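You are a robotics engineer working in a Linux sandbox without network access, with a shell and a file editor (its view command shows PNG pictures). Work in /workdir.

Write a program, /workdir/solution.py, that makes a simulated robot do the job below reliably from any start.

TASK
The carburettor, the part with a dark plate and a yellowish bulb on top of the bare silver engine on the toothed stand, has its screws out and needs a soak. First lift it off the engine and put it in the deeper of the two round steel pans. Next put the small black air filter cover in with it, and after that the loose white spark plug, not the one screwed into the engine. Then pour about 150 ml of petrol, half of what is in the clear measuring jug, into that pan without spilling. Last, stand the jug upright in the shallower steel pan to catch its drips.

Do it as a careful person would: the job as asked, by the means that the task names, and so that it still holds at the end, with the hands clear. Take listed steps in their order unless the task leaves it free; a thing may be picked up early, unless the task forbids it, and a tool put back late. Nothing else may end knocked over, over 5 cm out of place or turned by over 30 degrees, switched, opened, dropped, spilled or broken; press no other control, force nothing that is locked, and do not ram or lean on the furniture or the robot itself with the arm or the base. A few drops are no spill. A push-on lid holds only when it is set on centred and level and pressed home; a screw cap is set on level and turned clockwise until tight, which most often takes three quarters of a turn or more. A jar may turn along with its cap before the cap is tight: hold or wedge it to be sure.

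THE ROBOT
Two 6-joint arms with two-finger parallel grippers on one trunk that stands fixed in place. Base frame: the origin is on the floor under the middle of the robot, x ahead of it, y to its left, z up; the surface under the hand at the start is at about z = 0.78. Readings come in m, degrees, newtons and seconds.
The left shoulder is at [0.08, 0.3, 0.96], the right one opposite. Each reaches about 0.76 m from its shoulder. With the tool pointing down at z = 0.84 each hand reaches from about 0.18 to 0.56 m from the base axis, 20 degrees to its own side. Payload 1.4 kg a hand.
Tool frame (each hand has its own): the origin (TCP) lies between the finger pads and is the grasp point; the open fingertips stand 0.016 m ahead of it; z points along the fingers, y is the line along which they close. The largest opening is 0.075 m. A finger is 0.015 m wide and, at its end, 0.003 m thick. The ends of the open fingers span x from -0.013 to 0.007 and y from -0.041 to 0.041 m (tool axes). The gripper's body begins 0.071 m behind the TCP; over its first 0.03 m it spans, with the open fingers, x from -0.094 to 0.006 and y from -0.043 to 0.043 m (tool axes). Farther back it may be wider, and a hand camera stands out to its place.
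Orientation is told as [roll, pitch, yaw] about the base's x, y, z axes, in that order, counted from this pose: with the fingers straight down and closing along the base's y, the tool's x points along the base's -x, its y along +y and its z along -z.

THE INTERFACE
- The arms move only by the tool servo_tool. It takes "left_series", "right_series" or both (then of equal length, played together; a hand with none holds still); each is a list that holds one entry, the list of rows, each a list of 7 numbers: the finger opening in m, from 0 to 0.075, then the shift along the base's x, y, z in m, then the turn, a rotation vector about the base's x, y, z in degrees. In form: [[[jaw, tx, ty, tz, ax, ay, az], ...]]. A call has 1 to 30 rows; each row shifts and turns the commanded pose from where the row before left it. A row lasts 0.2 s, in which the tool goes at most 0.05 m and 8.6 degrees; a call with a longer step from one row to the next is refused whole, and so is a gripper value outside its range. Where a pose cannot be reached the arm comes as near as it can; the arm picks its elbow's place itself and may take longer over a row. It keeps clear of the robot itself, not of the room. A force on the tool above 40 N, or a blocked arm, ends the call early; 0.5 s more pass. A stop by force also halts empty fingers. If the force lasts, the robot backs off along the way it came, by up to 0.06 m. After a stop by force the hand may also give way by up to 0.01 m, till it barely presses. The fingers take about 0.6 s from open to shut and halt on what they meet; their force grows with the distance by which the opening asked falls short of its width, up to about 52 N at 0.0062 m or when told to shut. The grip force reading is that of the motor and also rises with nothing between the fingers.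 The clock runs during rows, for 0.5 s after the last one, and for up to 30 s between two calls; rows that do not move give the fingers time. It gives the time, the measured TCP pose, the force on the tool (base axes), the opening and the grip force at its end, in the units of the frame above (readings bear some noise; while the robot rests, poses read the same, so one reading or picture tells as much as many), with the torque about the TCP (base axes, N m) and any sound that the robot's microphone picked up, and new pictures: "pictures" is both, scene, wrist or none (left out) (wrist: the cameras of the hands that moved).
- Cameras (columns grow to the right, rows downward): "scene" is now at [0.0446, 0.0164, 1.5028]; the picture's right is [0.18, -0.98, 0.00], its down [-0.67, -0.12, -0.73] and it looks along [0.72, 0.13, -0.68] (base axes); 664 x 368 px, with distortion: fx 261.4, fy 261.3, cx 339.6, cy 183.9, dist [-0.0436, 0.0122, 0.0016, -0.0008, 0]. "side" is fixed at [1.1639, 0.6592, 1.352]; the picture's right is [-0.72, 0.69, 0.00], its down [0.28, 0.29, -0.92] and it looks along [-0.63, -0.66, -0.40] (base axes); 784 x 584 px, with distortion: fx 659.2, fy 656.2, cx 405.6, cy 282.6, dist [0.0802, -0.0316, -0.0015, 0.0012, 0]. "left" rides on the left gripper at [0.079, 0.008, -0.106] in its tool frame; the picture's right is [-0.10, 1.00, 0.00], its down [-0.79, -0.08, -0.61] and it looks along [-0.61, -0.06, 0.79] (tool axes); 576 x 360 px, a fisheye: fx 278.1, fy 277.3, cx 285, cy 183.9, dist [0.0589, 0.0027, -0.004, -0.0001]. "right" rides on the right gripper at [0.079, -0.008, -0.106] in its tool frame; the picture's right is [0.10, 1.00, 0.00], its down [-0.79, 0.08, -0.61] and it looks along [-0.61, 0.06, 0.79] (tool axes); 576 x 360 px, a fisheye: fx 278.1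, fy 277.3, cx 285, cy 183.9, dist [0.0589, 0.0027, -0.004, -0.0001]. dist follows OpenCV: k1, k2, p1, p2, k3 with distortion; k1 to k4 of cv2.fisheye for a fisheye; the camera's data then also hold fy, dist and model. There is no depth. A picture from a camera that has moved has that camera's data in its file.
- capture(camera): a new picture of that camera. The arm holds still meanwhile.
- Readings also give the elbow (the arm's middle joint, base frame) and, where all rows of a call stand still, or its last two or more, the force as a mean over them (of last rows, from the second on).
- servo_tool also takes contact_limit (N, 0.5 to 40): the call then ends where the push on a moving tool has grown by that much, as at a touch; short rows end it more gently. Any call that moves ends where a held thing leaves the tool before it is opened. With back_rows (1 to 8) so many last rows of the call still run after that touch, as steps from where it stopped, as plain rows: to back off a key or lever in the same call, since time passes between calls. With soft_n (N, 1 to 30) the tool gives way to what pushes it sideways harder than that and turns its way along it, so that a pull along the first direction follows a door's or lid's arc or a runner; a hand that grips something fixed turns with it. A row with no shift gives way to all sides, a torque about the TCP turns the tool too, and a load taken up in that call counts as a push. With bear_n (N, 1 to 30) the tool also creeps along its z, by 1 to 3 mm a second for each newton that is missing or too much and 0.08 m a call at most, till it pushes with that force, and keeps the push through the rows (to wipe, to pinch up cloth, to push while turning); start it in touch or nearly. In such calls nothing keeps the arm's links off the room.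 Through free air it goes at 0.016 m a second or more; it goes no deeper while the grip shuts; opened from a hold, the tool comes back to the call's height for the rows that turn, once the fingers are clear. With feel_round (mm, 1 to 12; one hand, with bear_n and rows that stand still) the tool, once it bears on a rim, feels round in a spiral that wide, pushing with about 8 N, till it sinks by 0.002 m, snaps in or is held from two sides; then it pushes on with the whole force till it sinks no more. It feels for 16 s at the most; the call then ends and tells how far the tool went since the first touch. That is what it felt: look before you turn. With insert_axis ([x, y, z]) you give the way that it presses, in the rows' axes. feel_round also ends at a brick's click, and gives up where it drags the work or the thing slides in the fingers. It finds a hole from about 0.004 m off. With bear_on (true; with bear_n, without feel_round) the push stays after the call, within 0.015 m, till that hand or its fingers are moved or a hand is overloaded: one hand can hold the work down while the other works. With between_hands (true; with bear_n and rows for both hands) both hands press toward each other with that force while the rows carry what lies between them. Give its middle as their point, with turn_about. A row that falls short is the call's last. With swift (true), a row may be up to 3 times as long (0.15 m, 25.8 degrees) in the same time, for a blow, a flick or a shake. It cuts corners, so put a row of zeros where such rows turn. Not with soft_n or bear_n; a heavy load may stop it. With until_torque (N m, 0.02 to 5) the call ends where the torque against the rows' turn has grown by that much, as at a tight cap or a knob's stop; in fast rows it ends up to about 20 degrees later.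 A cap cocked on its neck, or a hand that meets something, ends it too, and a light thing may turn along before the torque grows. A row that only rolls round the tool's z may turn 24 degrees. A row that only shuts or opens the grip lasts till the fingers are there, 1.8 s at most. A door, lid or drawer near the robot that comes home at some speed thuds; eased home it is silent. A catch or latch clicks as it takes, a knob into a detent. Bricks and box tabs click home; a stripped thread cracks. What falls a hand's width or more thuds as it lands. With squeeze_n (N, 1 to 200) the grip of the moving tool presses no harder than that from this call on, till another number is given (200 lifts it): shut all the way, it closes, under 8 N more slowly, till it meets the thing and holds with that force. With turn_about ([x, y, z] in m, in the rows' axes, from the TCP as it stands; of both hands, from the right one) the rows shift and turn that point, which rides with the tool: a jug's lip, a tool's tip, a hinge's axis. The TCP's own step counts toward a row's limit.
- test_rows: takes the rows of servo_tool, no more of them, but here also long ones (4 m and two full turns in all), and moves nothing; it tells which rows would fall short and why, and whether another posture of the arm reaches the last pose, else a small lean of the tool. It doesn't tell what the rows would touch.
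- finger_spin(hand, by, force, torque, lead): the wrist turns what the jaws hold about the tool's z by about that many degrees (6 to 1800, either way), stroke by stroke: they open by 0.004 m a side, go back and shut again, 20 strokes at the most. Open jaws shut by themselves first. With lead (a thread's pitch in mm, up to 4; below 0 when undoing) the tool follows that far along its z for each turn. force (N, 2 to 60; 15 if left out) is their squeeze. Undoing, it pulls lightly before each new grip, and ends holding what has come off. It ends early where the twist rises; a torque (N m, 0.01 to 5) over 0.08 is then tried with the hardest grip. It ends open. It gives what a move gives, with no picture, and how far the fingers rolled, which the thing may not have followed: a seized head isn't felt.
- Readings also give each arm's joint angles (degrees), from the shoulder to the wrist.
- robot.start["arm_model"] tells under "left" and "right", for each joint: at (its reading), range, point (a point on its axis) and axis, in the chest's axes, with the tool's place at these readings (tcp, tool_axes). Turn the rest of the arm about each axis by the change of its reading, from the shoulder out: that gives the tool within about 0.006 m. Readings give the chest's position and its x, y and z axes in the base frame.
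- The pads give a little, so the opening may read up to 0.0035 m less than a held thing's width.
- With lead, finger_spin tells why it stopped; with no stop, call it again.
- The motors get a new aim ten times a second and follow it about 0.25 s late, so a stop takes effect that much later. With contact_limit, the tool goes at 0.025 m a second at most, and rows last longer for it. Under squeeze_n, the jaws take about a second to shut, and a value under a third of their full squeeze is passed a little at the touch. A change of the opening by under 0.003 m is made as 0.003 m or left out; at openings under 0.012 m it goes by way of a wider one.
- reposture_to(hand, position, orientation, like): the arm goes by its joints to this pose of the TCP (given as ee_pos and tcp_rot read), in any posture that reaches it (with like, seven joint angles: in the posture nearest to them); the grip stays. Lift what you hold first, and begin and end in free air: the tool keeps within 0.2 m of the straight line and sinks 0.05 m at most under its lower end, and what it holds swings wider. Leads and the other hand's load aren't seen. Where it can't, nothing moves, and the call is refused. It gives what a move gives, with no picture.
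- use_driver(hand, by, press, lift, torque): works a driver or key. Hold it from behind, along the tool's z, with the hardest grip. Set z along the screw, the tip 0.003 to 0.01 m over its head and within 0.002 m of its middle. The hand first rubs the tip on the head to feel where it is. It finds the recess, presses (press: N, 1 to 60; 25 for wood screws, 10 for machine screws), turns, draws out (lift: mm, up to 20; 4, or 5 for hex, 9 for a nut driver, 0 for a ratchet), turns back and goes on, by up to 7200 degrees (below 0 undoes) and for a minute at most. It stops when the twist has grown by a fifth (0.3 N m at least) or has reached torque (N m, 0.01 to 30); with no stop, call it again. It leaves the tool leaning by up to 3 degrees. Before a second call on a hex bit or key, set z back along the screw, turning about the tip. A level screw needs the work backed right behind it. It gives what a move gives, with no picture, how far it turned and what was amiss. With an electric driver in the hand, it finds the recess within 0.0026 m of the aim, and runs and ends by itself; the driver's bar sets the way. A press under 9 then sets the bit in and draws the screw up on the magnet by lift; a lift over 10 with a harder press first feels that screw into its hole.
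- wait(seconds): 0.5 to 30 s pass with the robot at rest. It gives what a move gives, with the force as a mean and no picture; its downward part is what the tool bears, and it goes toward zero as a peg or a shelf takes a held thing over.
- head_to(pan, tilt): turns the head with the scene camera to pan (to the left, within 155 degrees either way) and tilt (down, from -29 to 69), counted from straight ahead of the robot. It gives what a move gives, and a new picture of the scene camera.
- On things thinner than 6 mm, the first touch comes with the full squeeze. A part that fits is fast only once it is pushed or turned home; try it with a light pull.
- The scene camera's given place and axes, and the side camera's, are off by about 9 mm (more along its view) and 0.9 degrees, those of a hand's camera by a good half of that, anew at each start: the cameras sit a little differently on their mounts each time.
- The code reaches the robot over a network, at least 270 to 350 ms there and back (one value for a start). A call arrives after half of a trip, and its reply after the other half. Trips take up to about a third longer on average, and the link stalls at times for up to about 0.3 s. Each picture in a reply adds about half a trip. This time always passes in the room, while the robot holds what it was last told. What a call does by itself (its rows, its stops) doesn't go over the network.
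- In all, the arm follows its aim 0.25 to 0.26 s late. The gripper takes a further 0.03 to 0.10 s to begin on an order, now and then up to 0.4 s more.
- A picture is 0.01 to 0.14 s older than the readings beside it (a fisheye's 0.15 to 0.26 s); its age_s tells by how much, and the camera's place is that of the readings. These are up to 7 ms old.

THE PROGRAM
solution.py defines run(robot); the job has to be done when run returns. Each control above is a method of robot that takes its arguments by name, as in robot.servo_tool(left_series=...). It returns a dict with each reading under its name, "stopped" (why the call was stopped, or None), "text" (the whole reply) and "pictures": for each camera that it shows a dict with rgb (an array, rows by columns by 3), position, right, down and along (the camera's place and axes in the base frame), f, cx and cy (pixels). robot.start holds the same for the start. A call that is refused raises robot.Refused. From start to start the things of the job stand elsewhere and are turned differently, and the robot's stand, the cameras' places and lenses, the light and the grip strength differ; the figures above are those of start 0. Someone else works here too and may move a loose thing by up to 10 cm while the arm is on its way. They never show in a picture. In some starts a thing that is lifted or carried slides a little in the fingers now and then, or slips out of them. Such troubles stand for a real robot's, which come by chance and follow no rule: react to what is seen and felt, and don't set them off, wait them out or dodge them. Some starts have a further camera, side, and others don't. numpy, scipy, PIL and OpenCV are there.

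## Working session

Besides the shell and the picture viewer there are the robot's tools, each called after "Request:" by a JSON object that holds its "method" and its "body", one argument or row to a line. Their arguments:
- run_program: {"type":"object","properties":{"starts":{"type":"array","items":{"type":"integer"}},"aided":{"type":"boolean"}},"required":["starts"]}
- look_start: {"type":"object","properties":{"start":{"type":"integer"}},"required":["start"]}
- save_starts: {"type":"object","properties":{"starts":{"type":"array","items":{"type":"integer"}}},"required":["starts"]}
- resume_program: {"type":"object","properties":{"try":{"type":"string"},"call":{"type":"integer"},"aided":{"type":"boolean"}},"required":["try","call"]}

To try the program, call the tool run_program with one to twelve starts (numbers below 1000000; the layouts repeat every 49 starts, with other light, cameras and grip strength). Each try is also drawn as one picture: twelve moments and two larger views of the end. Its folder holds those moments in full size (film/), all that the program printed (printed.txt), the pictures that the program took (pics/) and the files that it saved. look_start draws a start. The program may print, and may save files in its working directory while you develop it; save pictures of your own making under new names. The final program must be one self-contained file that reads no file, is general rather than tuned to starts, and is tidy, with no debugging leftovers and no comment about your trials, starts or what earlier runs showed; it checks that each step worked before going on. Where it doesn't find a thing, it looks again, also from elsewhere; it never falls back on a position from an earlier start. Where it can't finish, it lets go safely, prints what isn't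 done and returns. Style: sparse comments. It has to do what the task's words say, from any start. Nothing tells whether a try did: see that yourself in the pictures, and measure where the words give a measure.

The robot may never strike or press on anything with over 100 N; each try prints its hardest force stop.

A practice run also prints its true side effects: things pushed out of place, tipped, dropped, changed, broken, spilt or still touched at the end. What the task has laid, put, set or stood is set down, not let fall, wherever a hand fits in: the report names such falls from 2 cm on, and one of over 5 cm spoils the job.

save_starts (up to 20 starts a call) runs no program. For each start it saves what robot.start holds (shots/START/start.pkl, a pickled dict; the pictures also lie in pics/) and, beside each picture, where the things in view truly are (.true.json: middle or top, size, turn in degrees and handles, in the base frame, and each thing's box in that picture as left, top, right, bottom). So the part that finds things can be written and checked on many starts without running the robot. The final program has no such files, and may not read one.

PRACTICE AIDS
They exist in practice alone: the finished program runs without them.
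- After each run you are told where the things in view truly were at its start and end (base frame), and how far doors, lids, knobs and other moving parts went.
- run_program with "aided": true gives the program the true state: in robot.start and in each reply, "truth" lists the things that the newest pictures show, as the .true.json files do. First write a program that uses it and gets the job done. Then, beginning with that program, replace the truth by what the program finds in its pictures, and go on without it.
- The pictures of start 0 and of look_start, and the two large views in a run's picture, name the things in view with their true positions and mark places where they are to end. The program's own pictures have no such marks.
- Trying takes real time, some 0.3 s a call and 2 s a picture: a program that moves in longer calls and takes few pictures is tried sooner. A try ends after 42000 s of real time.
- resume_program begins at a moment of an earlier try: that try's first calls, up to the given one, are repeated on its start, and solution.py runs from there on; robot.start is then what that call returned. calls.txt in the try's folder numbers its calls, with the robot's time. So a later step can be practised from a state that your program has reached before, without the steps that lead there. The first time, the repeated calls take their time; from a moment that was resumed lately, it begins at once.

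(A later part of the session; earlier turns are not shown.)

```bash
cd /workdir; cat src/f_things.py src/g_scene.py
```

```text
from e_fit import *
PLAIN, DARK = {EDGE: 1}, {EDGE: 0.7, LIGHT: -0.7}
PLATE = np.array([(-0.0387, -0.033), (-0.036, -0.039), (-0.030, -0.0415), (0.014, -0.0415), (0.020, -0.039),
                  (0.0225, -0.033), (0.0225, 0.0315), (0.020, 0.0385), (0.014, 0.0415), (0.002, 0.0415),
                  (-0.008, 0.0375), (-0.033, 0.0143), (-0.0387, 0.0043)])
FLANGE = np.array([(0.0165, -0.0424), (0.0205, -0.0374), (0.028, 0), (0.0312, 0.0407), (-0.0312, 0.0407),
                   (-0.028, 0), (-0.0205, -0.0374), (-0.0165, -0.0424)])


def oblong(x0, y0, x1, y1, z):
    return loop([(x0, y0), (x1, y0), (x1, y1), (x0, y1)], z)


CARB = Shape([(("prism", PLATE, (0.0286, 0.037)), {EDGE: 1, LIGHT: -0.3}),
              (("box", (-0.0135, -0.0066, 0), (0.032, 0.032, 0.029)), {LIGHT: -0.4}),
              (("rod", (0.0315, 0.015, 0.0165), (0.0365, 0.015, 0.0165), 0.0084), {WARM: 2.5}),
              (("rod", (-0.012, -0.048, 0.024), (-0.012, -0.048, 0.0277), 0.0061), {WARM: 2.5}),
              (("box", (0.005, 0.03, 0.006), (0.036, 0.048, 0.024)), {})],
             [(loop(PLATE, 0.037), {EDGE: 0.5}), (ring(0.0052, 0.0364, (0.0053, 0.0153)), {LIGHT: -1.5}),
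              (oblong(-0.0155, -0.0365, -0.004, -0.0295, 0.0364), {LIGHT: 1}),
              (oblong(0.003, -0.0325, 0.0135, -0.0265, 0.0364), {LIGHT: 1})])
BULB = Shape([(("rod", (0, 0, 0), (0, 0, 0.001), 0.0084), {WARM: 1, LIGHT: 0.5})])
BULB_AT, KNOB_AT, SEAT = np.array([0.035, 0.015, 0.0165]), np.array([-0.012, -0.048, 0.026]), 0.251
CARB_TINTS = [(BULB_AT, 0.0084, (0.115, 0.37)), (KNOB_AT, 0.0065, (0.345, 0.57))]
ON_ENGINE = pose(p=(-0.010, -0.003, SEAT))
ENGINE = Shape([(("rod", heading(a) * 0.07 + UP * 0.12, heading(a) * 0.102 + UP * 0.005, 0.0055), DARK)
                for a in (11, 101, 191, 281)]
               + [(("drum", 0.094, (0.127, 0.133)), {}),
                  (("box", (-0.071, -0.091, 0.14), (0.048, 0.069, 0.243)), {}),
                  (("box", (-0.055, -0.063, 0.14), (0.04, -0.025, 0.266)), {}),
                  (("rod", (0.006, 0.057, 0.19), (0.006, 0.097, 0.19), 0.012), {}),
                  (("rod", (-0.031, 0.067, 0.238), (-0.108, 0.028, 0.228), 0.008), {}),
                  (("rod", (-0.108, 0.028, 0.228), (-0.154, -0.028, 0.164), 0.008), {})],
               [(ring(0.0885, 0.1335), {EDGE: 1, LIGHT: 1})])
COVER = Shape([(("prism", FLANGE, (0, 0.0136)), DARK),
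               (("box", (-0.017, -0.027, 0.0106), (0.017, 0.0372, 0.0266)), DARK)],
              [(ring(0.005, 0.0285, (0, -0.0185)), {EDGE: 1.2, LIGHT: -1.2})])
PLUG = Shape([(("drum", 0.0018, (-0.024, -0.013)), {EDGE: 0.5}),
              (("drum", 0.0054, (-0.015, 0.004)), {EDGE: 0.7, LIGHT: 0.8}),
              (("drum", 0.0096, (0.0025, 0.014)), {EDGE: 0.6}),
              (("drum", 0.0068, (0.012, 0.0222)), {EDGE: 0.5, LIGHT: -0.7})])
TIN = Shape([(("wall", (0.0735, 0.003), (0.080, 0.054), 0.003), {}), (("drum", 0.072, (0, 0.004)), {})],
            [(ring(0.0828, 0.0572), PLAIN), (ring(0.0772, 0.0565), {EDGE: 0.5, LIGHT: -0.5}),
             (ring(0.0703, 0.0045), {EDGE: 0.3, LIGHT: 0.7})])
DISH = Shape([(("wall", (0.0655, 0.012), (0.0715, 0.039), 0.002), {EDGE: 0.5}), (("drum", 0.06, (0, 0.013)), {})],
             [(ring(0.0724, 0.0408), {EDGE: 1, LIGHT: -0.3}), (ring(0.0635, 0.0135), {EDGE: 0.4})])
SCALE_ML = np.arange(9) * 125.0
SCALE_Z = np.array([0.0018, 0.0195, 0.0362, 0.0522, 0.0674, 0.082, 0.096, 0.1093, 0.1222])
SPOUT = np.array([-0.0695, 0, 0.145])
AROUND = np.arange(0, 361, 6)


def jug_wall(degrees, z):
    a, z = np.broadcast_arrays(np.radians(degrees), z)
    r = 0.0481 + 0.079 * z
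    return np.stack([r * np.cos(a), r * np.sin(a), z], -1)


def jug_shape():
    rim = jug_wall(AROUND, 0.145) * (0.99, 0.99, 1) - np.outer(np.exp(-((AROUND - 180) / 17) ** 2), (0.01, 0, 0))
    lines = [(rim, PLAIN), (ring(0.0492, 0.005), {EDGE: 0.8})]
    for k, z in enumerate(SCALE_Z[1:]):
        lines.append((jug_wall((-112, -107, -96 if k % 2 else -103), z), {RED: 1.3}))
        lines += [(jug_wall((-93, -85, -67 if k == 7 else -76), z + dz), {RED: 1.3}) for dz in (-0.002, 0.002) if k % 2]
    hook = [(0.0932, 0, 0.0355), (0.0964, 0, 0.12), (0.088, 0, 0.1315), (0.06, 0, 0.135)]
    return Shape([(("wall", (0.0475, 0.001), (0.0588, 0.1445), 0.001), {EDGE: 0.8})]
                 + [(("rod", a, b, np.array([0.005, 0.0095, 0.005])), {EDGE: 1.2}) for a, b in zip(hook, hook[1:])],
                 lines, clear=True)


JUG = jug_shape()


def petrol_surface(up, volume):
    """Where the surface meets the jug's wall at this volume (ml), with up given in the jug's axes."""
    r, a, ml = np.meshgrid(np.sqrt((np.arange(12) + 0.5) / 12), AROUND[1:], np.arange(2.5, 1240, 5))
    drops = jug_wall(a, np.interp(ml, np.r_[SCALE_ML, 1240], np.r_[SCALE_Z, 0.144]))
    drops[..., :2] *= r[..., None]
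    low, high = (jug_wall(AROUND, z) * (0.972, 0.972, 1) for z in (SCALE_Z[0], 0.144))
    share = (np.quantile(drops @ up, max(volume, 20) / 1240) - low @ up) / ((high - low) @ up)
    return Shape([(JUG.solids[0], {})], [((low + (high - low) * share[:, None])[share > 0], PLAIN)], clear=True)


def resting_poses(shape, centre):
    """The ways in which a shape with this centre of mass can lie, the most upright first."""
    planes = ConvexHull(shape.hull).equations
    heights = -planes @ np.r_[centre, 1]
    feet = centre + planes[:, :3] * heights[:, None]
    stable = (feet @ planes[:, :3].T + planes[:, 3]).max(1) < 0.003
    rests = []
    for k in np.argsort(heights):
        up = -planes[k, :3]
        if stable[k] and all(up @ T[2, :3] < 0.94 for T in rests):
            R = np.eye(3) if up[2] > 0.999 else facing(up).T
            rests.append(pose(R, np.r_[-(R @ shape.middle)[:2], -planes[k, 3]]))
    return sorted(rests, key=lambda T: -T[2, 2])


Kind = namedtuple("Kind", "label shape sure yaws rests pinches opening", defaults=([np.eye(4)], (), JAW))
Pinch = namedtuple("Pinch", "cost point axis width")
X, Y, Z = np.eye(3)
KINDS = {
    "carb": Kind("carburettor", CARB, 0.27, range(0, 360, 12), resting_poses(CARB, (0.003, 0.005, 0.022)),
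                 [Pinch(0, (-0.008, -0.0255, 0.0365), X, 0.059), Pinch(6, (-0.005, 0.013, 0.016), Y, 0.05),
                  Pinch(6, (0.006, 0.012, 0.0185), Z, 0.035), Pinch(12, (-0.01, -0.024, 0.033), Z, 0.008)]),
    "cover": Kind("air filter cover", COVER, 0.36, range(0, 360, 12), resting_poses(COVER, (0, 0.003, 0.011)),
                  [Pinch(0, (0, 0.005, 0.008), X, 0.06), Pinch(3, (0, -0.012, 0.008), X, 0.057),
                   Pinch(15, (0, 0.005, 0.0295), X, 0.034), Pinch(6, (0, 0.003, 0.0133), Z, 0.026)]),
    "plug": Kind("spark plug", PLUG, 0.29, range(0, 360, 15), [pose(rot(Y * np.pi / 2), UP * 0.0096)],
                 [Pinch(0, (0, 0, 0.007), heading(a), 0.019) for a in (90, 60, 120)], 0.04),
    "tin": Kind("deep pan", TIN, 0.28, [0]),
    "dish": Kind("shallow pan", DISH, 0.24, [0]),
    "jug": Kind("measuring jug", JUG, 0.22, range(0, 360, 6))}
from f_things import *
PARTS = ("carb", "cover", "plug")
TILES = np.stack(np.meshgrid(np.arange(0.3, 0.9, 0.16), np.arange(-0.56, 0.6, 0.16), BENCH), -1).reshape(-1, 3)
AHEAD = (0, 52)
LIKELY = 0.7


def at_hand(points):
    return (points[..., 0] < 0.92) & (np.abs(points[..., 1]) < 0.68) & (points[..., 2] > BENCH - 0.001)


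def best_of(found):
    return max(found, key=lambda f: f[0], default=(0.0, None))


def lying(kind, ground, rests, every=1):
    return [pose(rot_z(yaw), ground) @ rest for rest in rests for yaw in kind.yaws[::every]]


def scan(shape, view, poses, step):
    """The best match on each tile of the bench."""
    return [found for tile in TILES
            for found in search(shape, [view], [shifted(T, tile) for T in poses], square(0.08, step), step)]


def tinted_poses(tints, possible):
    """Sets of poses that put a thing's two tinted spots where the pictures show such spots."""
    around = Rotation.random(4000, random_state=0).apply(UP)
    found = []
    for (a, first), (b, second) in itertools.permutations(tints, 2):
        for score, place in first.places(possible):
            others = place + around * np.linalg.norm(b - a)
            votes = second.votes(others).sum(0) * possible(others)
            ways = [(score + votes[k], pose(facing(around[k]), place)) for k in np.argsort(-votes)[:60]]
            found += [(total, [A @ pose(rot_z(spin)) @ inv(pose(facing(b - a), a)) for spin in range(0, 360, 12)])
                      for total, A in distinct(ways, 4, angle=12)]
    return [poses for _, poses in sorted(found, key=lambda f: -f[0])[:6]]


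def in_hand(shape, shots, H, roll=3):
    """A held thing's pose in the tool's axes. It is taken to have slid only where that fits clearly better."""
    views, pads = [shot.from_tool() for shot in shots], np.zeros(3)
    slides = search(shape, views, [pose(rot(Y * a)) @ H for a in np.radians(np.arange(-28, 29, 7))],
                    square(0.024, 0.002)[:, [0, 2, 1]], 0.003, keep=3)
    tries = ([(0, H, 0.0006, (0.6, 0.6, roll / 5)), (0.035, H, (0.003, 0.002, 0.003), (3, 3, roll))]
             + [(0.09, T, (0.005, 0.002, 0.005), (3, 8, roll)) for _, T in slides])
    return best_of((score - doubt, U) for doubt, *near in tries for score, U in [fit(shape, views, *near, pads)])[1]


def petrol_in(shots, H, expected):
    """How well the surface shows in pictures of the held jug at several tilts, and the volume (ml) under it."""
    patches = [Patch(shot.from_tool(), apply(H, JUG.middle), JUG.radius + 0.015) for shot in shots]

    def one_rater(patch, up, volume, near, slack, jug_weight):
        """Rows hold the jug's turn and shift, the error of the vertical and the change of the volume."""
        def state(x):
            poses = moved(H, np.zeros(3), x)
            return poses, np.einsum("ni,nij->nj", up + np.cross(x[:, 6:9], up), poses[:, :3, :3])

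        def rate(x):
            poses, ups = state(x)
            shear = np.tile(np.eye(4), (len(x), 1, 1))
            shear[:, 2, :2] = was[:2] / was[2] - ups[:, :2] / ups[:, 2:]
            shear[:, 2, 3] = (x[:, 9] - near[9]) * SCALE_Z[4] / SCALE_ML[4]
            return jug_weight * jug(poses) + surface(poses @ shear)

        (P,), (was,) = state(near[None])
        jug, surface = (patch.scorer(shape, P, slack)[0] for shape in (JUG, petrol_surface(was, volume + near[9])))
        return rate

    def rater(volume, near, slack, jug_weight=1.5):
        rates = [one_rater(p, shot.tool[2, :3], volume, near, slack, jug_weight) for p, shot in zip(patches, shots)]
        return lambda x: np.mean([rate(x) for rate in rates], 0)

    def reading(volume):
        spread = np.r_[np.radians([2] * 3), [0.002] * 3, np.radians([1.3] * 3), 25]
        best = climb(functools.partial(rater, volume), spread, rounds=8)[1]
        return rater(volume, best, 0.001, 0)(best[None])[0], volume + best[9]

    # The jug's own bottom looks like a very low level.
    found = max(map(reading, range(90, 400, 30)), key=lambda f: f[0] - 0.0005 * abs(f[1] - expected) - (f[1] < 65))
    return reading(reading(found[1])[1])


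class Scene(World):
    """Finds the things in pictures and keeps track of where they are."""

    def __init__(self, rig):
        super().__init__()
        self.rig = rig
        self.before, self.lost = {}, set()

    def where(self, name):
        return self.things[name][0]

    def middle(self, name):
        return apply(self.where(name), KINDS[name].shape.middle)

    def in_tin(self, name):
        offset = self.middle(name) - self.where("tin")[:3, 3]
        return np.hypot(*offset[:2]) < 0.072 and offset[2] < 0.085

    def note(self, name, T):
        if name == "tin" and name in self.things:
            for part in [part for part in PARTS if part in self.things and self.in_tin(part)]:
                self.note(part, shifted(self.where(part), T[:3, 3] - self.where(name)[:3, 3]))
        if name == "carb" and name not in self.before:
            stand = pose(rot_z(bearing(T[:3, 0])), np.r_[T[:2, 3], BENCH + SEAT]) @ inv(ON_ENGINE)
            self.things["engine"] = (stand, ENGINE.solids)
        self.things[name] = (T, KINDS[name].shape.solids)
        self.lost.discard(name)

    def hiding(self, *names):
        return lambda points: self.distance(points, (*names, "bench", "trunk", "jug")) + 0.002

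    def look(self, pan=None, tilt=None):
        """A picture from the head, with the arms masked."""
        rig = self.rig
        reply = rig.call("capture", camera="scene") if pan is None else rig.call("head_to", pan=pan, tilt=tilt)
        view = rig.cal.place(View(reply["pictures"]["scene"]))
        for arm in rig.arms:
            centres, radii = arm_balls(arm, arm.q[None])
            view.hide(centres[0, radii > 0], radii[radii > 0])
        return view

    def find_edge(self, view):
        xs = np.arange(0.19, 0.45, 0.004)
        grid = np.stack(np.meshgrid(xs, np.linspace(-0.5, 0.5, 60), BENCH), -1)[:, :, 0]
        grey = np.log(sample(view.rgb, view.project(grid)).mean(2) + 12)
        self.edge = xs[1 + np.median(grey[:, 2:] - grey[:, :-2], 0).argmax()]

    def on_engine(self, view):
        """Likely poses of the carburettor: a yellow bulb within reach, with the plate and the stand that go with it."""
        bulbs = [f for f in scan(BULB, view, [pose(p=UP * (SEAT + BULB_AT[2]))], 0.003)
                 if min(np.hypot(*(f[1][:2, 3] - arm.foot[:2])) for arm in self.rig.arms) < 0.62]
        for bulb, B in distinct(bulbs, 4):
            turned = [B @ pose(rot_z(yaw)) @ pose(p=-BULB_AT) for yaw in range(0, 360, 8)]
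            for plate, T in search(CARB, [view], turned, square(0.004, 0.002), 0.003, keep=3):
                stands = [T @ pose(rot_z(yaw)) @ inv(ON_ENGINE) for yaw in (-6, 0, 6)]
                yield bulb / 2 + plate + best_of(search(ENGINE, [view], stands, square(0.008, 0.002), 0.004))[0], T

    def changes(self, name, view):
        """The head's picture, masked to what looks different since a thing was picked up."""
        before = self.before[name]
        px = before.project(view.eye + view.rays(np.dstack(np.meshgrid(np.arange(view.w), np.arange(view.h)))))
        now, then = (blurred(np.log(rgb + np.float32(14)), 0.8) for rgb in (view.rgb, sample(before.rgb, px)))
        now -= np.median(now - then, (0, 1))
        near = np.ones((3, 3), np.uint8)
        change = np.maximum(now - cv2.dilate(then, near), cv2.erode(then, near) - now).max(2)
        change *= before.inside(px) * view.clear() * sample(before.clear(), px)
        fresh = copy.copy(view)
        fresh.mask = cv2.dilate(cv2.medianBlur(np.uint8(change > 0.1), 3), near, iterations=3)
        return fresh

    def grounds_in(self, name, view):
        """Places at which a thing would lie in the part of a picture that counts."""
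        points = square(0.68, 0.034) + (0, 0, BENCH + (0.32 if name == "carb" else 0.08))
        points = points[points[:, 0] > self.edge - 0.02]
        for _ in range(20):
            points[:, 2] -= np.maximum(self.distance(points, (name, "trunk", "jug")), 0)
        points = thinned(np.vstack([points, points * (1, 1, 0) + UP * BENCH]), 0.01)
        px = view.project(points + UP * 0.01)
        share = view.inside(px) * sample(blurred(np.float32(view.clear()), 5), px)
        return [T[:3, 3] for _, T in distinct([(s, pose(p=p)) for s, p in zip(share, points) if s > 0.1], 24, 0.04)]

    def guesses(self, name, view):
        """Poses at which the head's picture may show a thing, the likeliest first."""
        kind = KINDS[name]
        if name in self.before:
            fresh = self.changes(name, view)
            found = [f for ground in self.grounds_in(name, fresh) for f in
                     search(kind.shape, [fresh], lying(kind, ground, kind.rests, 2), square(0.032, 0.004), 0.004)]
            found.append((0.12, self.where(name)))
        elif name == "carb":
            found = self.on_engine(view)
        else:
            poses = lying(kind, np.zeros(3), kind.rests[:1], max(1, len(kind.yaws) // 15))
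            found = [(score + 0.2 * in_sight(self.hiding(*KINDS), apply(T, [kind.shape.middle]), view.eye, 0.5)[0], T)
                     for score, T in scan(kind.shape, view, poses, 0.004)]
        found = [(score - self.doubt(name, T), T) for score, T in found if at_hand(apply(T, kind.shape.middle))]
        return [T for _, T in distinct(found, 3, 0.07, 360)]

    def doubt(self, name, T):
        """What speaks against a place: it is far from where the thing was, or another thing is there."""
        far = {other: np.linalg.norm(self.middle(other) - apply(T, KINDS[name].shape.middle))
               for other in KINDS if other in self.things}
        return min(0.1, 0.5 * far.pop(name, 0)) + 0.1 * any(d < 0.02 for d in far.values())

    @staticmethod
    def ground(name, T):
        shape = KINDS[name].shape
        centre = apply(T, shape.middle) if name in PARTS else T[:3, 3]
        return np.r_[centre[:2], max(apply(T, shape.hull)[:, 2].min(), BENCH)]

    def identify(self, name, shots, head, guess):
        """The score and pose of the best match near a guess. What has been handled may lie any way up, or lean."""
        kind, ground, handled = KINDS[name], self.ground(name, guess), name in self.before
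        views, raised = shots if len(shots) > 1 else shots + [head], ground[2] > BENCH + 0.003
        refit = functools.partial(fit, kind.shape, views, blocked=self.hiding(name), floor=BENCH - 0.001)
        height = functools.partial(self.distance, skip=(name, "trunk"))
        shifts = np.vstack([square(0.03, 0.003) + UP * z for z in ((-0.016, -0.008, 0, 0.008, 0.016)
                                                                    if raised and handled else (0,))])
        tries = search(kind.shape, views, lying(kind, ground, kind.rests if handled else kind.rests[:1]),
                       shifts, 0.004, keep=6 if handled else 3)
        found = [refit(T, (0.005, 0.005, 0.004 if raised else 0.0005), (0.5, 0.5, 8)) for _, T in tries]
        tints = [(at, Tint(shots + [head], *spot)) for at, *spot in CARB_TINTS if name == "carb"]
        if handled:
            tries += distinct([f for poses in tinted_poses(tints, lambda p: at_hand(p) & (height(p) < 0.09))
                               for f in search(kind.shape, views, poses, np.zeros((1, 3)), 0.004, 2)], 4, 0.01, 20)
            found += [(score - 0.02, U) for score, U in (refit(T, 0.006, 12) for _, T in tries)]

        def credit(T):
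            colour = sum(0.1 * tint.votes(apply(T, [at])).sum() - 0.09 for at, tint in tints)
            return min(colour, 0.1) - 8 * max(0, height(apply(T, kind.shape.skin(0.007))).min() - 0.006)

        return best_of((score + credit(T), T) for score, T in found)

    def track(self, name, shot, head):
        """Updates a thing's pose from a hand's and the head's picture. Tells whether it has been moved."""
        kind, T, hiding = KINDS[name], self.where(name), self.hiding(name)
        views, spread = [shot, head], ((0.004, 0.004, 0.001), (0.3, 0.3, 3))
        here = fit(kind.shape, views, T, *spread, blocked=hiding)[0]
        tries = [f for tile in square(0.076, 0.076)
                 for f in search(kind.shape, views, [shifted(T, tile)], square(0.04, 0.004), 0.004)]
        there, other = best_of(fit(kind.shape, views, U, *spread, blocked=hiding) for _, U in distinct(tries, 2))
        if there > max(1.6 * here, LIKELY * kind.sure) and gap(T, other)[0] > 0.012:
            self.note(name, other)
            return True
        if here < 0.4 * kind.sure:
            self.lost.add(name)
            raise Trouble(f"the {kind.label} is not where it was")
        score, T = fit(kind.shape, [shot], T, *spread, blocked=hiding)
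        if score > LIKELY * kind.sure and name != "plug" and not self.rig.right.holds("jug"):
            self.note(name, T)
        return False
```

```bash
cd /workdir; sed -n 1,330p src/h_job.py
```

```text
from g_scene import *
POUR_ML = 150.0
# At this tilt the jug holds 150 ml; each degree more or less changes that by so much.
HALF_TILT, ML_PER_DEGREE = 69.5, 15.5
LIP_OUT = 0.053
# The pads lie along the handle's bar, which slopes outwards a little.
HANDLE = pose(rot(Y * math.radians(2.6)) @ tool_axes(90, 66), (0.0945, 0.005, 0.078))
# bearing, distance and height of the tool from the arm's foot; its azimuth, lean and roll
SURVEY = [(25, 0.42, 0.99, 0, 8, 0), (35, 0.47, 0.985, 10, 8, 70), (20, 0.50, 1.03, 0, 28, -10),
          (30, 0.38, 1.0, -25, 12, -70), (45, 0.44, 0.985, -15, 0, 30), (22, 0.40, 1.02, 25, 18, 40),
          (28, 0.42, 0.985, -10, 20, -45), (15, 0.36, 0.99, 0, 35, 0)]


def required(result, reason):
    if result is None:
        raise Trouble(reason)
    return result


class Worker:
    """Moving about, looking for things and picking them up."""

    def __init__(self, robot):
        self.rig = Rig(robot)
        self.cal, self.scene = self.rig.cal, Scene(self.rig)
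        self.overview = None

    def reach(self, arm, T, margin=0.025):
        arm.own = np.zeros(6)
        for margin in (margin, margin, 0.012, 0.006):
            path = self.scene.route(arm, self.cal.joints_for(arm.side, T), margin)
            if path is not None and arm.play(path):
                return True
        return False

    def go(self, arm, T, margin=0.025):
        if arm.holds("jug"):
            self.carry(arm, T)
        elif not self.reach(arm, T, margin):
            raise Trouble("no free way for the arm")

    def carry(self, arm, T):
        """Takes the jug to a pose without tipping it, no higher than it must go."""
        arm.own = np.zeros(6)
        here, options = arm.tool, []
        for rise, aside in itertools.product(np.arange(0, 0.15, 0.02), square(0.06, 0.06)):
            z = max(here[2, 3], T[2, 3]) + rise
            A, B = (pose(P[:3, :3], np.r_[P[:2, 3], z]) for P in (here, T))
            stops = [here, A, shifted(blend(A, B, 0.5), aside), B, T]
            poses = [blend(P, Q, s) for P, Q in (stops[1:3], stops[2:4]) for s in np.linspace(0, 1, 9)]
            options.append((100 * rise + 50 * np.linalg.norm(aside), poses, stops))
        stops = required(self.scene.choose(arm, options, touch=("bench",), room=0.5, least=0.008), "no way for the jug")
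        arm.follow(np.vstack([line(A, B) for A, B in zip(stops, stops[1:])]))

    def withdraw(self, arm, far=0.06, rises=(0, 0.25, 0.5, 0.75, 1)):
        """Draws the hand back, or up, by the way that leaves it most room."""
        here = arm.tool
        paths = [line(here, shifted(here, far * unit(rise * UP - (1 - rise) * here[:3, 2]))) for rise in rises]
        gaps = [self.scene.clearance(arm, self.cal.joints_for(arm.side, path)) for path in paths]
        k = np.argmax([np.minimum(g, 0.004).sum() for g in gaps])
        if gaps[k][0] > -1:
            arm.follow(paths[k][gaps[k] > -1], 0.008)

    @staticmethod
    def parked(arm):
        if arm.load:
            return shifted(arm.load.origin, UP * 0.035)
        out = np.sign(arm.foot[1])
        return pose(tool_axes(60 * out, 10), np.r_[arm.foot[:2], 1.03] + heading(60 * out) * 0.25)

    def park(self, but=None):
        for arm in self.rig.arms:
            if arm is not but and gap(arm.tool, self.parked(arm))[0] > 0.05:
                self.go(arm, self.parked(arm))

    def clear_the_view(self):
        for arm in self.rig.arms:
            start = arm.read
            raised = [pose(rot(-Y * lean) @ start[:3, :3], np.r_[start[:2, 3] - (0.015, 0), max(start[2, 3], 1.01)])
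                      for lean in np.radians(np.arange(0, 40, 2))]
            q = arm.chain.solve(np.array(raised))
            q = q[np.argmax(arm.chain.room(q) > 3)]
            arm.play(np.vstack([np.linspace(arm.q, q, 6)[1:], np.linspace(q, arm.chain.solve(self.parked(arm)), 14)]))

    def survey(self):
        """Calibrates the cameras and arms from above everything but the engine."""
        scene, cal = self.scene, self.cal
        cal.overview = scene.look(*AHEAD)
        scene.note("carb", required(next(iter(scene.guesses("carb", cal.overview)), None), "no engine in sight"))
        scene.things["clutter"] = (np.eye(4), [("box", (0.2, -1, 0), (1.5, 1, BENCH + 0.135))])
        for arm in self.rig.arms:
            out = np.sign(arm.foot[1])
            for swing, far, z, turn, lean, roll in SURVEY:
                options = [(0.3 * aside + 0.2 * more, [T], T) for aside in (0, 12, 25, 40) for more in (0, 7, 14)
                           for way in [out * (swing - 25 + aside)]
                           for T in [pose(tool_axes(way + out * turn, lean + more, out * roll),
                                          np.r_[arm.foot[:2], z] + heading(way) * far)]
                           if scene.distance(T[:3, 3], ("clutter",)) > 0.12]
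                T = scene.choose(arm, options, least=0.035)
                if T is not None:
                    self.go(arm, T, 0.04)
                    cal.shots[arm.side].append(arm.shoot())
            self.go(arm, self.parked(arm), 0.04)
        if min(cal.solve().values()) < 3:
            raise Trouble("the hands' pictures do not match the head's")
        scene.find_edge(cal.overview)
        for name in KINDS:
            for guess in scene.guesses(name, cal.overview)[:1]:
                scene.note(name, guess)
        del scene.things["clutter"]

    def look_at(self, arm, point, far, sides=(-35, 0, 35)):
        """Pictures of a place from several sides."""
        shots = []
        for side in sides:
            options = [(0.2 * abs(lean - 12) + 60 * more + 0.3 * abs(side - turn), [T], T)
                       for lean in range(-4, 62, 8) for more in (0, 0.04, 0.08, 0.14) for turn in {side, side / 2}
                       for T in [aimed(point, far + more, bearing(point - arm.foot) + turn, lean)]]
            T = self.scene.choose(arm, options, least=0.025)
            if T is not None and self.reach(arm, T):
                shots.append(arm.shoot())
        if shots:
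            self.cal.learn(shots)
        return shots

    def nearer_arm(self, point):
        return min(self.rig.arms, key=lambda arm: np.linalg.norm(point - arm.foot))

    def inspect(self, name, guess, arm):
        """The score and pose of a thing, from close pictures of the place where it may be."""
        shape = KINDS[name].shape
        for _ in range(2):
            point, shots = apply(guess, shape.middle), []
            if not any(other.load for other in self.rig.arms):
                looker = arm or self.nearer_arm(point)
                self.park(but=looker)
                shots = self.look_at(looker, point, 0.21 + 0.8 * shape.radius)
            score, guess = self.scene.identify(name, shots, self.overview, guess)
            if score < 0.4 * KINDS[name].sure or np.linalg.norm(apply(guess, shape.middle) - point) < 0.05:
                break
        return score, guess

    def seek(self, name, arm=None):
        """Searches the head's pictures for a thing and checks the likeliest places from close by."""
        scene, sure = self.scene, KINDS[name].sure
        found = []
        for head, count, enough in ((AHEAD, 1, 1), (AHEAD, 3, LIKELY), ((20, 48), 3, LIKELY), ((-20, 48), 3, LIKELY)):
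            self.park()
            self.overview = scene.look(*head)
            for guess in scene.guesses(name, self.overview)[:count]:
                found.append(self.inspect(name, guess, arm))
                if found[-1][0] > sure:
                    break
            score, T = best_of(found)
            if score > enough * sure:
                scene.note(name, T)
                return True
        return False

    def find(self, name, arm=None):
        if not self.seek(name, arm):
            raise Trouble(f"the {KINDS[name].label} is nowhere to be seen")

    def take(self, arm, name, grasp, width, opening, stops=(0.09, 0.045), lift=0.05):
        """Closes in on a thing, looking again on the way, grips it and lifts it. The grasp is in the thing's axes."""
        scene, kind = self.scene, KINDS[name]
        self.park(but=arm)
        arm.grip(opening)
        self.go(arm, back(scene.where(name) @ grasp, stops[0]), 0.02)
        for far in stops:
            T = back(scene.where(name) @ grasp, far)
            arm.slide(T)
            arm.settle(T)
            if scene.track(name, arm.sight(), scene.look()):
                raise Trouble(f"the {kind.label} has been moved")
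        if name in PARTS:
            scene.before[name] = self.overview
        self.close_on(arm, scene.where(name) @ grasp, width)
        H = inv(arm.tool) @ scene.where(name)
        H[1, 3] -= apply(H, grasp[:3, 3])[1]
        arm.load = Load(name, kind.shape.skin(kind.shape.radius / 4), H, arm.tool)
        scene.things[name] = (scene.where(name), [])
        arm.slide(shifted(arm.tool, UP * lift), 0.008)

    def close_on(self, arm, T, width):
        """Shuts the fingers at a pose. Where their tips catch on something wider, they take hold farther back."""
        opening = arm.jaw
        for retreat in (0, 0.004, 0.008):
            if retreat:
                arm.grip(opening)
            arm.slide(back(T, 0.028), 0.006)
            arm.settle(back(T, 0.028), 0.008)
            if arm.arrive(back(T, retreat), 0.006) > 0.007:
                raise Trouble("the fingers have met something on their way")
            arm.grip(0)
            self.rig.call("wait", seconds=0.6)
            if arm.width < width + 0.005:
                break
        if arm.empty or abs(arm.width - width) > 0.014:
            raise Trouble("the fingers have no proper hold")

    def check_hold(self, arm, shots):
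        """Updates the held thing's pose. Tells whether it has slid. The fingers hide too much of the plug."""
        shape, old, H = KINDS[arm.load.name].shape, arm.held, arm.load.pose
        if shape is JUG:
            H = in_hand(shape, shots, H, roll=0)
            H = pose(rot(Z * (HANDLE[2, 1] - H[1, 2]) / H[0, 2])) @ H
        elif shape is not PLUG:
            H = in_hand(shape, shots, H)
        arm.load = arm.load._replace(pose=H)
        return np.linalg.norm(arm.held - old, axis=1).mean() > 0.005

    def lower_into(self, arm, pan, plan, hover, short=0.012):
        """Takes the held thing over a pan, checks that neither has shifted, and lowers it. Tells whether it is down."""
        scene = self.scene
        if pan in scene.lost:
            self.find(pan)
        for turn in range(5):
            P = plan(arm) @ arm.load.pose
            offset = P[:3, 3] - scene.where(pan)[:3, 3]
            above = shifted(P, UP * hover) @ inv(arm.load.pose)
            self.go(arm, above)
            arm.settle(above)
            shot = arm.sight()
            slid = self.check_hold(arm, [shot])
            if not (scene.track(pan, shot, scene.look()) or slid and turn < 3):
                break
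        else:
            raise Trouble("the pan keeps shifting")
        T = pose(P[:3, :3], scene.where(pan)[:3, 3] + offset) @ inv(arm.load.pose)
        arm.slide(shifted(T, UP * hover), 0.008)
        arm.slide(shifted(T, UP * hover / 2), 0.008)
        arm.settle(shifted(T, UP * hover / 2), 0.008)
        if arm.arrive(T, 0.004) > short:
            arm.slide(shifted(arm.tool, UP * hover), 0.008)
            return False
        return True

    def release(self, arm, opening):
        self.scene.note(arm.load.name, arm.tool @ arm.load.pose)
        arm.grip(opening)

    def recover(self):
        """Opens hands that have lost their load, and backs the hands away from what they are near."""
        scene = self.scene
        self.rig.call("wait", seconds=1.5)
        for arm in self.rig.arms:
            if arm.load and arm.empty:
                scene.note(arm.load.name, scene.lowered(arm.tool @ arm.load.pose, arm.load.points))
                arm.load = None
            if not arm.load and arm.jaw == 0:
                arm.grip(arm.width + 0.016)
            if arm.holds("jug"):
                self.right_the_jug(arm)
            elif gap(arm.tool, self.parked(arm))[0] > 0.05:
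                self.withdraw(arm)

    def right_the_jug(self, arm):
        """Turns the jug upright about its middle, clear of what is under it."""
        P = arm.tool @ arm.load.pose
        turn = np.cross(P[:3, 2], UP) / np.sinc(math.acos(min(P[2, 2], 1)) / np.pi)
        poses = moved(P, apply(P, JUG.middle), np.outer(np.linspace(0, 1, 16), np.r_[turn, 0, 0, 0]))
        for Q in poses:
            lowest = self.scene.lowered(shifted(Q, UP * 0.08), JUG.skin(0.008), 0.02, ("engine", "trunk"))
            Q[2, 3] = max(Q[2, 3], lowest[2, 3])
        arm.follow(poses @ inv(arm.load.pose))


class Job(Worker):
    """The steps of the task. Each can be begun again after trouble."""

    def __init__(self, robot):
        super().__init__(robot)
        self.full = self.left_over = self.steepest = None
        self.laid = set()

    def pinch_for(self, arm, name):
        """A grasp of a part as it lies, and its pinch; it leans as the arm will have to over the deep pan."""
        scene, kind = self.scene, KINDS[name]
        P, tin = scene.where(name), scene.where("tin")[:3, 3]
        leans = np.arange(40 if name == "carb" else 30, 56, 5)
        q = self.cal.joints_for(arm.side, [pose(tool_axes(bearing(tin - arm.foot), a), tin + UP * 0.06) for a in leans])
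        wanted = leans[np.minimum(arm.chain.room(q), 20 if name == "carb" else 30).argmax()]
        tips = oblong(-0.002, -kind.opening / 2, 0.007, kind.opening / 2, 0.016)
        floor = scene.ground(name, P)[2] + 0.0045
        options = []
        for pinch, sign, roll, yaw in itertools.product(kind.pinches, (1, -1), (0, -5, 5, -10, 10),
                                                        (0, -10, 10, -20, 20, -32, 32, -45, 45)):
            axes = facing(sign * P[:3, :3] @ pinch.axis)
            axes = rot_z(yaw) @ rot(axes[:, 0] * math.radians(roll)) @ axes[:, [1, 2, 0]]
            pitched = axes @ turns(Y, np.radians(range(0, 360, 5)))
            contacts = apply(P, pinch.point + np.outer((-0.5, 0.5), pinch.axis) * pinch.width)
            for R in pitched[pitched[:, 2, 2] < -0.55]:
                T = pose(R, apply(P, pinch.point) - R @ (0.002, 0, 0.003))
                rise = max(0, floor - apply(T, tips)[:, 2].min())
                T = shifted(T, UP * rise)
                if rise < 0.012 and apply(inv(T), contacts)[:, 2].max() < 0.0135:
                    extra = math.degrees(math.atan2(-R[2, 0], -R[2, 2])) - wanted
                    total = (pinch.cost + 200 * rise + (0.8 if name == "carb" or extra < -8 else 0.25) * abs(extra)
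                             + (2 if name == "cover" else 0.5) * abs(roll) + 10 * abs(R[2, 1])
                             + (0.04 * yaw ** 2 if name == "carb" else 0.4 * abs(yaw)))
                    options.append((total, [back(T, d) for d in (0, 0.02, 0.05, 0.09)] + [shifted(T, UP * 0.05)],
                                    (inv(P) @ T, pinch)))
        return scene.choose(arm, options, kind.opening, touch=("bench",) + PARTS + ("engine",) * (name == "carb"))

    def berth(self, arm):
        """The tool's pose that sets the held part down low and steady in the deep pan."""
        scene, name, H = self.scene, arm.load.name, arm.load.pose
        kind, tin = KINDS[name], scene.where("tin")[:3, 3]
        cell, half = 0.002, 0.14
        spare = np.hypot(*np.mgrid[-3:4, -3:4]) < (1.6 if name == "plug" else 3.2)
        tops = ndimage.grey_dilation(scene.relief(tin, half, cell), footprint=spare)
        fingers = thinned(np.vstack([filled(part) for part in finger_outline(self.slack(arm))[:2]]), 0.006)
        centre = apply(H, (-0.006, 0.008, 0.02) if name == "carb" else kind.shape.middle)
        points = np.vstack([apply(H, kind.shape.skin(0.007)), fingers]) - centre
        carb = scene.where("carb")
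        spots = square(0.063 if name == "plug" else 0.03, 0.003)[:, :2]
        aim = tin if name == "carb" else apply(carb, (0.006, -0.002 if carb[2, 2] > 0.9 else 0.012, 0.02))
        astray = 500 * np.linalg.norm(spots + tin[:2] - aim[:2], axis=1) * (name != "plug")
        astray[np.linalg.norm(spots, axis=1) > 0.063] = 1000
        tips = (0, -8, 8, -18, 18) if name == "carb" else (0, -12, 12, -25, 25, -40, 40)
        tries = [(np.hypot(x, y), rot_z(yaw) @ rot(np.radians((x, y, 0))) @ rest[:3, :3])
                 for k, rest in enumerate(kind.rests) for yaw in range(0, 360, 10 if name == "carb" else 20)
                 for x, y in itertools.product(tips if k in (0, len(kind.rests) - 1) else [0], repeat=2)]
        q = self.cal.joints_for(arm.side, [pose(M @ H[:3, :3].T, tin + UP * 0.05) for _, M in tries])
        options = []
        for (tip, M), room in zip(tries, arm.chain.room(q)):
            R = M @ H[:3, :3].T
            if room < 3 or R[2, 2] > -0.5:
                continue
```

```bash
cd /workdir; sed -n 330,630p src/h_job.py
```

```text
                continue
            turned = points @ R.T
            cells = np.clip(np.round((turned[:, :2] + spots[:, None] + half) / cell).astype(int), 0, len(tops) - 1)
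            heights = (tops[cells[..., 0], cells[..., 1]] - turned[:, 2]).max(1) + 0.002
            costs = 1000 * (heights - BENCH) + astray
            if name == "carb":
                costs += tip + 30 * (M[2, 2] < 0.8) + 0.15 * abs(wrap(bearing(M[:, 1]) + 80))
            elif name == "cover":
                costs += 0.6 * tip + 10 * abs(M[:, 0] @ carb[:3, 1])
            for k in np.argsort(costs)[:2]:
                T = pose(R, np.r_[tin[:2] + spots[k], heights[k]] - R @ centre)
                options.append((costs[k], [T, shifted(T, UP * 0.07)], T))
        return required(scene.choose(arm, options, self.slack(arm), touch=("bench", "tin") + PARTS),
                        "no way to reach into the deep pan")

    @staticmethod
    def slack(arm):
        return min(JAW, 1.15 * arm.width + 0.004)

    def pick(self, name):
        """Picks a part up and gives the arm, or None if it may stay where it lies in the deep pan."""
        scene, kind = self.scene, KINDS[name]
        if name in scene.before:
            self.find("tin", self.rig.left)
        seen = self.seek(name)
        inside = name in scene.before and scene.in_tin(name)
        if not seen and not inside:
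            raise Trouble(f"the {kind.label} is nowhere to be seen")
        arm = self.nearer_arm(scene.middle(name))
        choice = self.pinch_for(arm, name) if seen else None
        if inside:
            # What has tumbled into the pan gets one try at being laid down properly.
            if choice is None or name in self.laid:
                return None
            self.laid.add(name)
        grasp, pinch = required(choice, f"no way to grip the {kind.label}")
        self.take(arm, name, grasp, pinch.width, kind.opening)
        # The pads turn the part square to themselves.
        axis = arm.load.pose[:3, :3] @ pinch.axis
        arm.load = arm.load._replace(pose=pose(rot(np.cross(axis, Y) * np.sign(axis[1]))) @ arm.load.pose)
        self.check_hold(arm, [arm.shoot()])
        return arm

    def transfer(self, name):
        arm = next((arm for arm in self.rig.arms if arm.load), None) or self.pick(name)
        if arm is None:
            return
        if not any(self.lower_into(arm, "tin", self.berth, 0.07, short) for short in (0.012, 0.03)):
            raise Trouble("something is in the way over the deep pan")
        self.release(arm, self.slack(arm))
        self.laid.add(name)
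        self.withdraw(arm, 0.07, rises=[1])
        if not self.lies_in_tin(arm, name):
            raise Trouble(f"the {KINDS[name].label} has not stayed in the deep pan")

    def lies_in_tin(self, arm, name):
        """Looks how a part has come to rest. Down in its gap, little shows of the plug."""
        scene, kind = self.scene, KINDS[name]
        shots = self.look_at(arm, scene.middle(name), 0.22, (-25, 25))
        views = shots or [scene.look()]
        score, T = fit(kind.shape, views, scene.where(name), 0.008, 15, blocked=scene.hiding(name), floor=BENCH)
        if name == "plug" and score > 0.3 * kind.sure:
            return True
        if score < 0.9 * kind.sure:
            better, toppled = scene.identify(name, shots, scene.look(), scene.where(name))
            score, T = max(score + 0.02, better), toppled if better > score + 0.35 * kind.sure else T
        if score > LIKELY * kind.sure:
            scene.note(name, T)
        else:
            self.seek(name)
        return scene.in_tin(name)

    def handle_room(self, arm, P):
        """Degrees of joint room for taking a jug at this pose by its handle, or 0."""
        T = P @ HANDLE
        q = self.cal.joints_for(arm.side, [T, back(T, 0.08), shifted(T, UP * 0.08)])
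        room = arm.chain.room(q).min()
        return room if room > 8 and self.scene.clearance(arm, q, 0.03, ("jug",)).min() > 0.01 else 0

    def turn_jug(self, arm):
        """Takes the jug by its rim and turns it, just off the bench, so that its handle comes within reach."""
        P, angles = self.scene.where("jug"), np.arange(-240, 241, 10)
        for shift in sorted(square(0.1, 0.05), key=np.linalg.norm):
            rooms = np.array([self.handle_room(arm, shifted(P, shift) @ pose(rot_z(a))) for a in angles])
            rooms = ndimage.minimum_filter1d(rooms, 3)
            if rooms.any() and P[0, 3] + shift[0] > min(self.scene.edge + 0.05, P[0, 3] - 0.001):
                break
        else:
            raise Trouble("the jug's handle is out of reach")
        options = []
        for angle, room in zip(angles, rooms):
            path = np.array([shifted(P, share * shift + UP * 0.016) @ pose(rot_z(share * angle))
                             for share in np.linspace(0, 1, 10)])
            cost = np.abs(angles[rooms > 0] - angle).min() + 0.03 * abs(angle) - 0.3 * min(room, 30)
            for at, sign, flip, lean in itertools.product((50, 70, 90, 110, 130), (1, -1), (90, -90), (0, 10, 20, 30)):
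                grasp = pose(rot(heading(sign * at + 90) * math.radians(5)) @ tool_axes(sign * at + flip, lean),
                             heading(sign * at) * 0.058 + UP * 0.137)
                poses = path @ grasp
                options.append((cost + 0.1 * lean, [back(poses[0], 0.06), *poses, back(poses[-1], 0.06)],
                                (grasp, inv(poses[0]) @ poses)))
        grasp, moves = required(self.scene.choose(arm, options, 0.036, touch=("jug",)), "no way to turn the jug")
        self.take(arm, "jug", grasp, 0.005, 0.036, stops=(0.07, 0.045), lift=0.018)
        path = shifted(arm.load.origin, UP * 0.016) @ moves
        arm.follow(np.vstack([line(A, B) for A, B in zip(path, path[1:])]))
        arm.settle(path[-1], 0.01)
        self.set_down(arm, shifted(path[-1], -UP * 0.016))

    def set_down(self, arm, T):
        arm.arrive(T, 0.004)
        self.release(arm, arm.width + 0.018)
        self.withdraw(arm)

    def hold_jug(self):
        """Makes sure that the right hand has the jug by its handle."""
        arm = self.rig.right
        if arm.load and gap(inv(arm.load.pose), HANDLE)[0] > 0.05:
            self.put_back(arm)
        for _ in range(4):
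            if arm.load:
                return arm
            self.find("jug", arm)
            if self.handle_room(arm, self.scene.where("jug")):
                self.take(arm, "jug", HANDLE, 0.0095, 0.03, stops=(0.08, 0.045), lift=0.035)
                self.check_hold(arm, [arm.shoot()])
            else:
                self.turn_jug(arm)
        raise Trouble("the jug's handle does not come within reach")

    def tilted(self, azimuth, tilts):
        """Poses of the jug with its lip towards the deep pan, as low as the pan and what is in it allow."""
        skin, tin = JUG.skin(0.008), self.scene.where("tin")[:3, 3]
        poses = []
        for tilt in tilts:
            R, early = rot_z(azimuth + 180) @ rot(-Y * math.radians(tilt)), max(0, 1 - tilt / 45)
            P = pose(R, tin + UP * 0.22 - heading(azimuth) * (LIP_OUT + 0.035 * early) - R @ SPOUT)
            poses.append(self.scene.lowered(P, skin, 0.012 + 0.008 * early, ("engine", "trunk")))
        return np.array(poses)

    def pouring_side(self, arm):
        """The way to pour so that the petrol falls into a gap and not onto the parts."""
        tin, cell = self.scene.where("tin")[:3, 3], 0.002
        tops = ndimage.gaussian_filter(self.scene.relief(tin, 0.06, cell), 4)
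        options = []
        for azimuth in range(60, 181, 10):
            i, j = np.round((0.06 - heading(azimuth)[:2] * (LIP_OUT - 0.01)) / cell).astype(int)
            options.append((0.05 * abs(azimuth - 120) + 500 * (tops[i, j] - BENCH),
                            self.tilted(azimuth, (0, 20, 40, 60, 78)) @ inv(arm.load.pose), azimuth))
        return required(self.scene.choose(arm, options, touch=("bench", "tin") + PARTS), "no way to pour")

    def gauge(self, arm, azimuth, tilts, expected):
        """Reads the volume in the jug from its surface at a few tilts; a faint or surprising reading is repeated."""
        readings = []
        for series in (tilts, np.array(tilts[::-1]) - 4):
            shots = []
            for tilt in series:
                self.tilt_to(arm, azimuth, tilt)
                self.rig.call("wait", seconds=0.8)
                shots.append(arm.shoot())
            self.check_hold(arm, shots)
            readings.append(petrol_in(shots, arm.load.pose, expected))
            if readings[-1][0] > 0.22 and abs(readings[-1][1] - expected) < 20:
                break
        score, volume = best_of(readings)
        if score < 0.18:
            print("The petrol's level is too faint to read; going by the jug's tilt.")
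            return expected
        return volume

    @staticmethod
    def tilt_of(arm):
        P = arm.tool @ arm.load.pose
        return math.degrees(math.atan2(P[2, 0], P[2, 2]))

    def tilt_to(self, arm, azimuth, tilt, step=0.012, turn=3.0):
        start = self.tilt_of(arm)
        poses = self.tilted(azimuth, np.linspace(start, tilt, int(abs(tilt - start) / 3) + 2)[1:]) @ inv(arm.load.pose)
        arm.follow(poses, step, turn)
        return poses[-1]

    def pour(self):
        scene = self.scene
        if not self.rig.right.load:
            self.find("dish", self.rig.right)
            self.find("tin", self.rig.right)
        elif "tin" in scene.lost:
            self.find("tin")
        arm = self.hold_jug()
        azimuth = self.pouring_side(arm)
        self.go(arm, self.tilted(azimuth, [0])[0] @ inv(arm.load.pose))
        if scene.track("tin", arm.shoot(), scene.look()):
            raise Trouble("the deep pan has been moved")
        volume = self.gauge(arm, azimuth, (22, 30, 38, 46), 2 * POUR_ML if self.steepest is None else POUR_ML)
        self.full = self.full or volume
        wanted = self.full - (POUR_ML + self.full / 2) / 2
        for _ in range(4):
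            if volume < wanted + 14:
                break
            self.steepest = (HALF_TILT + (POUR_ML - wanted) / ML_PER_DEGREE if self.steepest is None
                             else self.steepest + min(0.9 * (volume - wanted) / ML_PER_DEGREE, 3))
            arm.settle(self.tilt_to(arm, azimuth, 50))
            shot = arm.shoot()
            if scene.track("tin", shot, scene.look()):
                raise Trouble("the deep pan has been moved")
            self.check_hold(arm, [shot])
            arm.settle(self.tilt_to(arm, azimuth, 53 + max(0, 300 - volume) / 16), 0.012)
            self.tilt_to(arm, azimuth, self.steepest - 2, 0.002, 0.3)
            self.tilt_to(arm, azimuth, self.steepest, 0.001, 0.25)
            self.rig.call("wait", seconds=2.5)
            volume = self.gauge(arm, azimuth, (48, 40, 32, 24), wanted)
        self.tilt_to(arm, azimuth, 0)
        self.left_over = volume
        if volume > wanted + 25:
            raise Trouble("too little has come out")

    def dish_pose(self, arm):
        """The tool's pose that stands the jug in the shallow pan. To reach a far pan, the jug leans a little."""
        dish, H = self.scene.where("dish")[:3, 3], arm.load.pose
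        away, now = unit((dish - arm.foot) * (1, 1, 0)), bearing((arm.tool @ H)[:3, 0])
        leans, options = np.radians((0, 4, 8, 12, 15)), []
        for yaw, lean, short in itertools.product(range(-120, 121, 5), leans, (0, 0.006, 0.012)):
            T = pose(rot(np.cross(away, UP) * lean) @ rot_z(now + yaw),
                     dish + UP * (0.015 + 0.047 * math.sin(lean)) - away * short) @ inv(H)
            options.append((60 * lean + 600 * short + 0.02 * abs(yaw), [T, shifted(T, UP * 0.045), back(T, 0.04)], T))
        return required(self.scene.choose(arm, options, touch=("bench", "dish"), room=1),
                        "the shallow pan is out of reach")

    def jug_in_dish(self, arm):
        scene = self.scene
        dish = scene.where("dish")
        shots = self.look_at(arm, apply(dish, UP * 0.07), 0.3, (-20, 20))
        self.park()
        views = shots + [scene.look(*AHEAD)]
        score, P = fit(JUG, views, scene.where("jug"), 0.008, (8, 8, 10), blocked=scene.hiding("jug"))
        scene.note("jug", P)
        return score > 0.5 * KINDS["jug"].sure and np.hypot(*(P - dish)[:2, 3]) < 0.03 and P[2, 2] > 0.985

    def stand_jug(self):
        arm = self.rig.right
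        if not arm.load:
            self.find("jug", arm)
            if not self.handle_room(arm, self.scene.where("jug")) and self.jug_in_dish(arm):
                return
        self.hold_jug()
        if not self.lower_into(arm, "dish", self.dish_pose, 0.045):
            raise Trouble("something is in the way over the shallow pan")
        self.release(arm, 0.026)
        P = self.scene.where("jug")
        self.scene.note("jug", pose(rot_z(bearing(P[:3, 0])), self.scene.ground("jug", P)))
        self.withdraw(arm, 0.045)
        if not self.jug_in_dish(arm):
            raise Trouble("the jug does not stand upright in the shallow pan")

    def put_back(self, arm):
        self.go(arm, self.parked(arm))
        self.set_down(arm, arm.load.origin)

    def attempt(self, step, tries):
        """Gives what went wrong last, or None."""
        reason = None
        for _ in range(tries):
            try:
                if reason:
                    self.recover()
                step()
                return None
            except Trouble as trouble:
                reason = str(trouble)
                print(f"Trouble: {reason}")
        return reason

    def finish(self):
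        for arm in self.rig.arms:
            if arm.load:
                self.put_back(arm)
        self.park()


def run(robot):
    job = Job(robot)
    steps = [("raise the hands", job.clear_the_view, 2),
             ("look the bench over", job.survey, 2),
             ("find the deep pan", lambda: job.find("tin", job.rig.left), 2),
             *((f"put the {KINDS[name].label} in the deep pan", lambda name=name: job.transfer(name), 6)
               for name in PARTS),
             ("pour the petrol", job.pour, 5),
             ("stand the jug in the shallow pan", job.stand_jug, 4)]
    for k, (_, step, tries) in enumerate(steps):
        reason = job.attempt(step, tries)
        if reason:
            print(f"Not done ({reason}): " + "; ".join(text for text, _, _ in steps[k:]))
            job.attempt(job.recover, 1)
            break
    else:
        print(f"Done; poured about {job.full - job.left_over:.0f} of {job.full:.0f} ml.")
    job.attempt(job.finish, 3)
```

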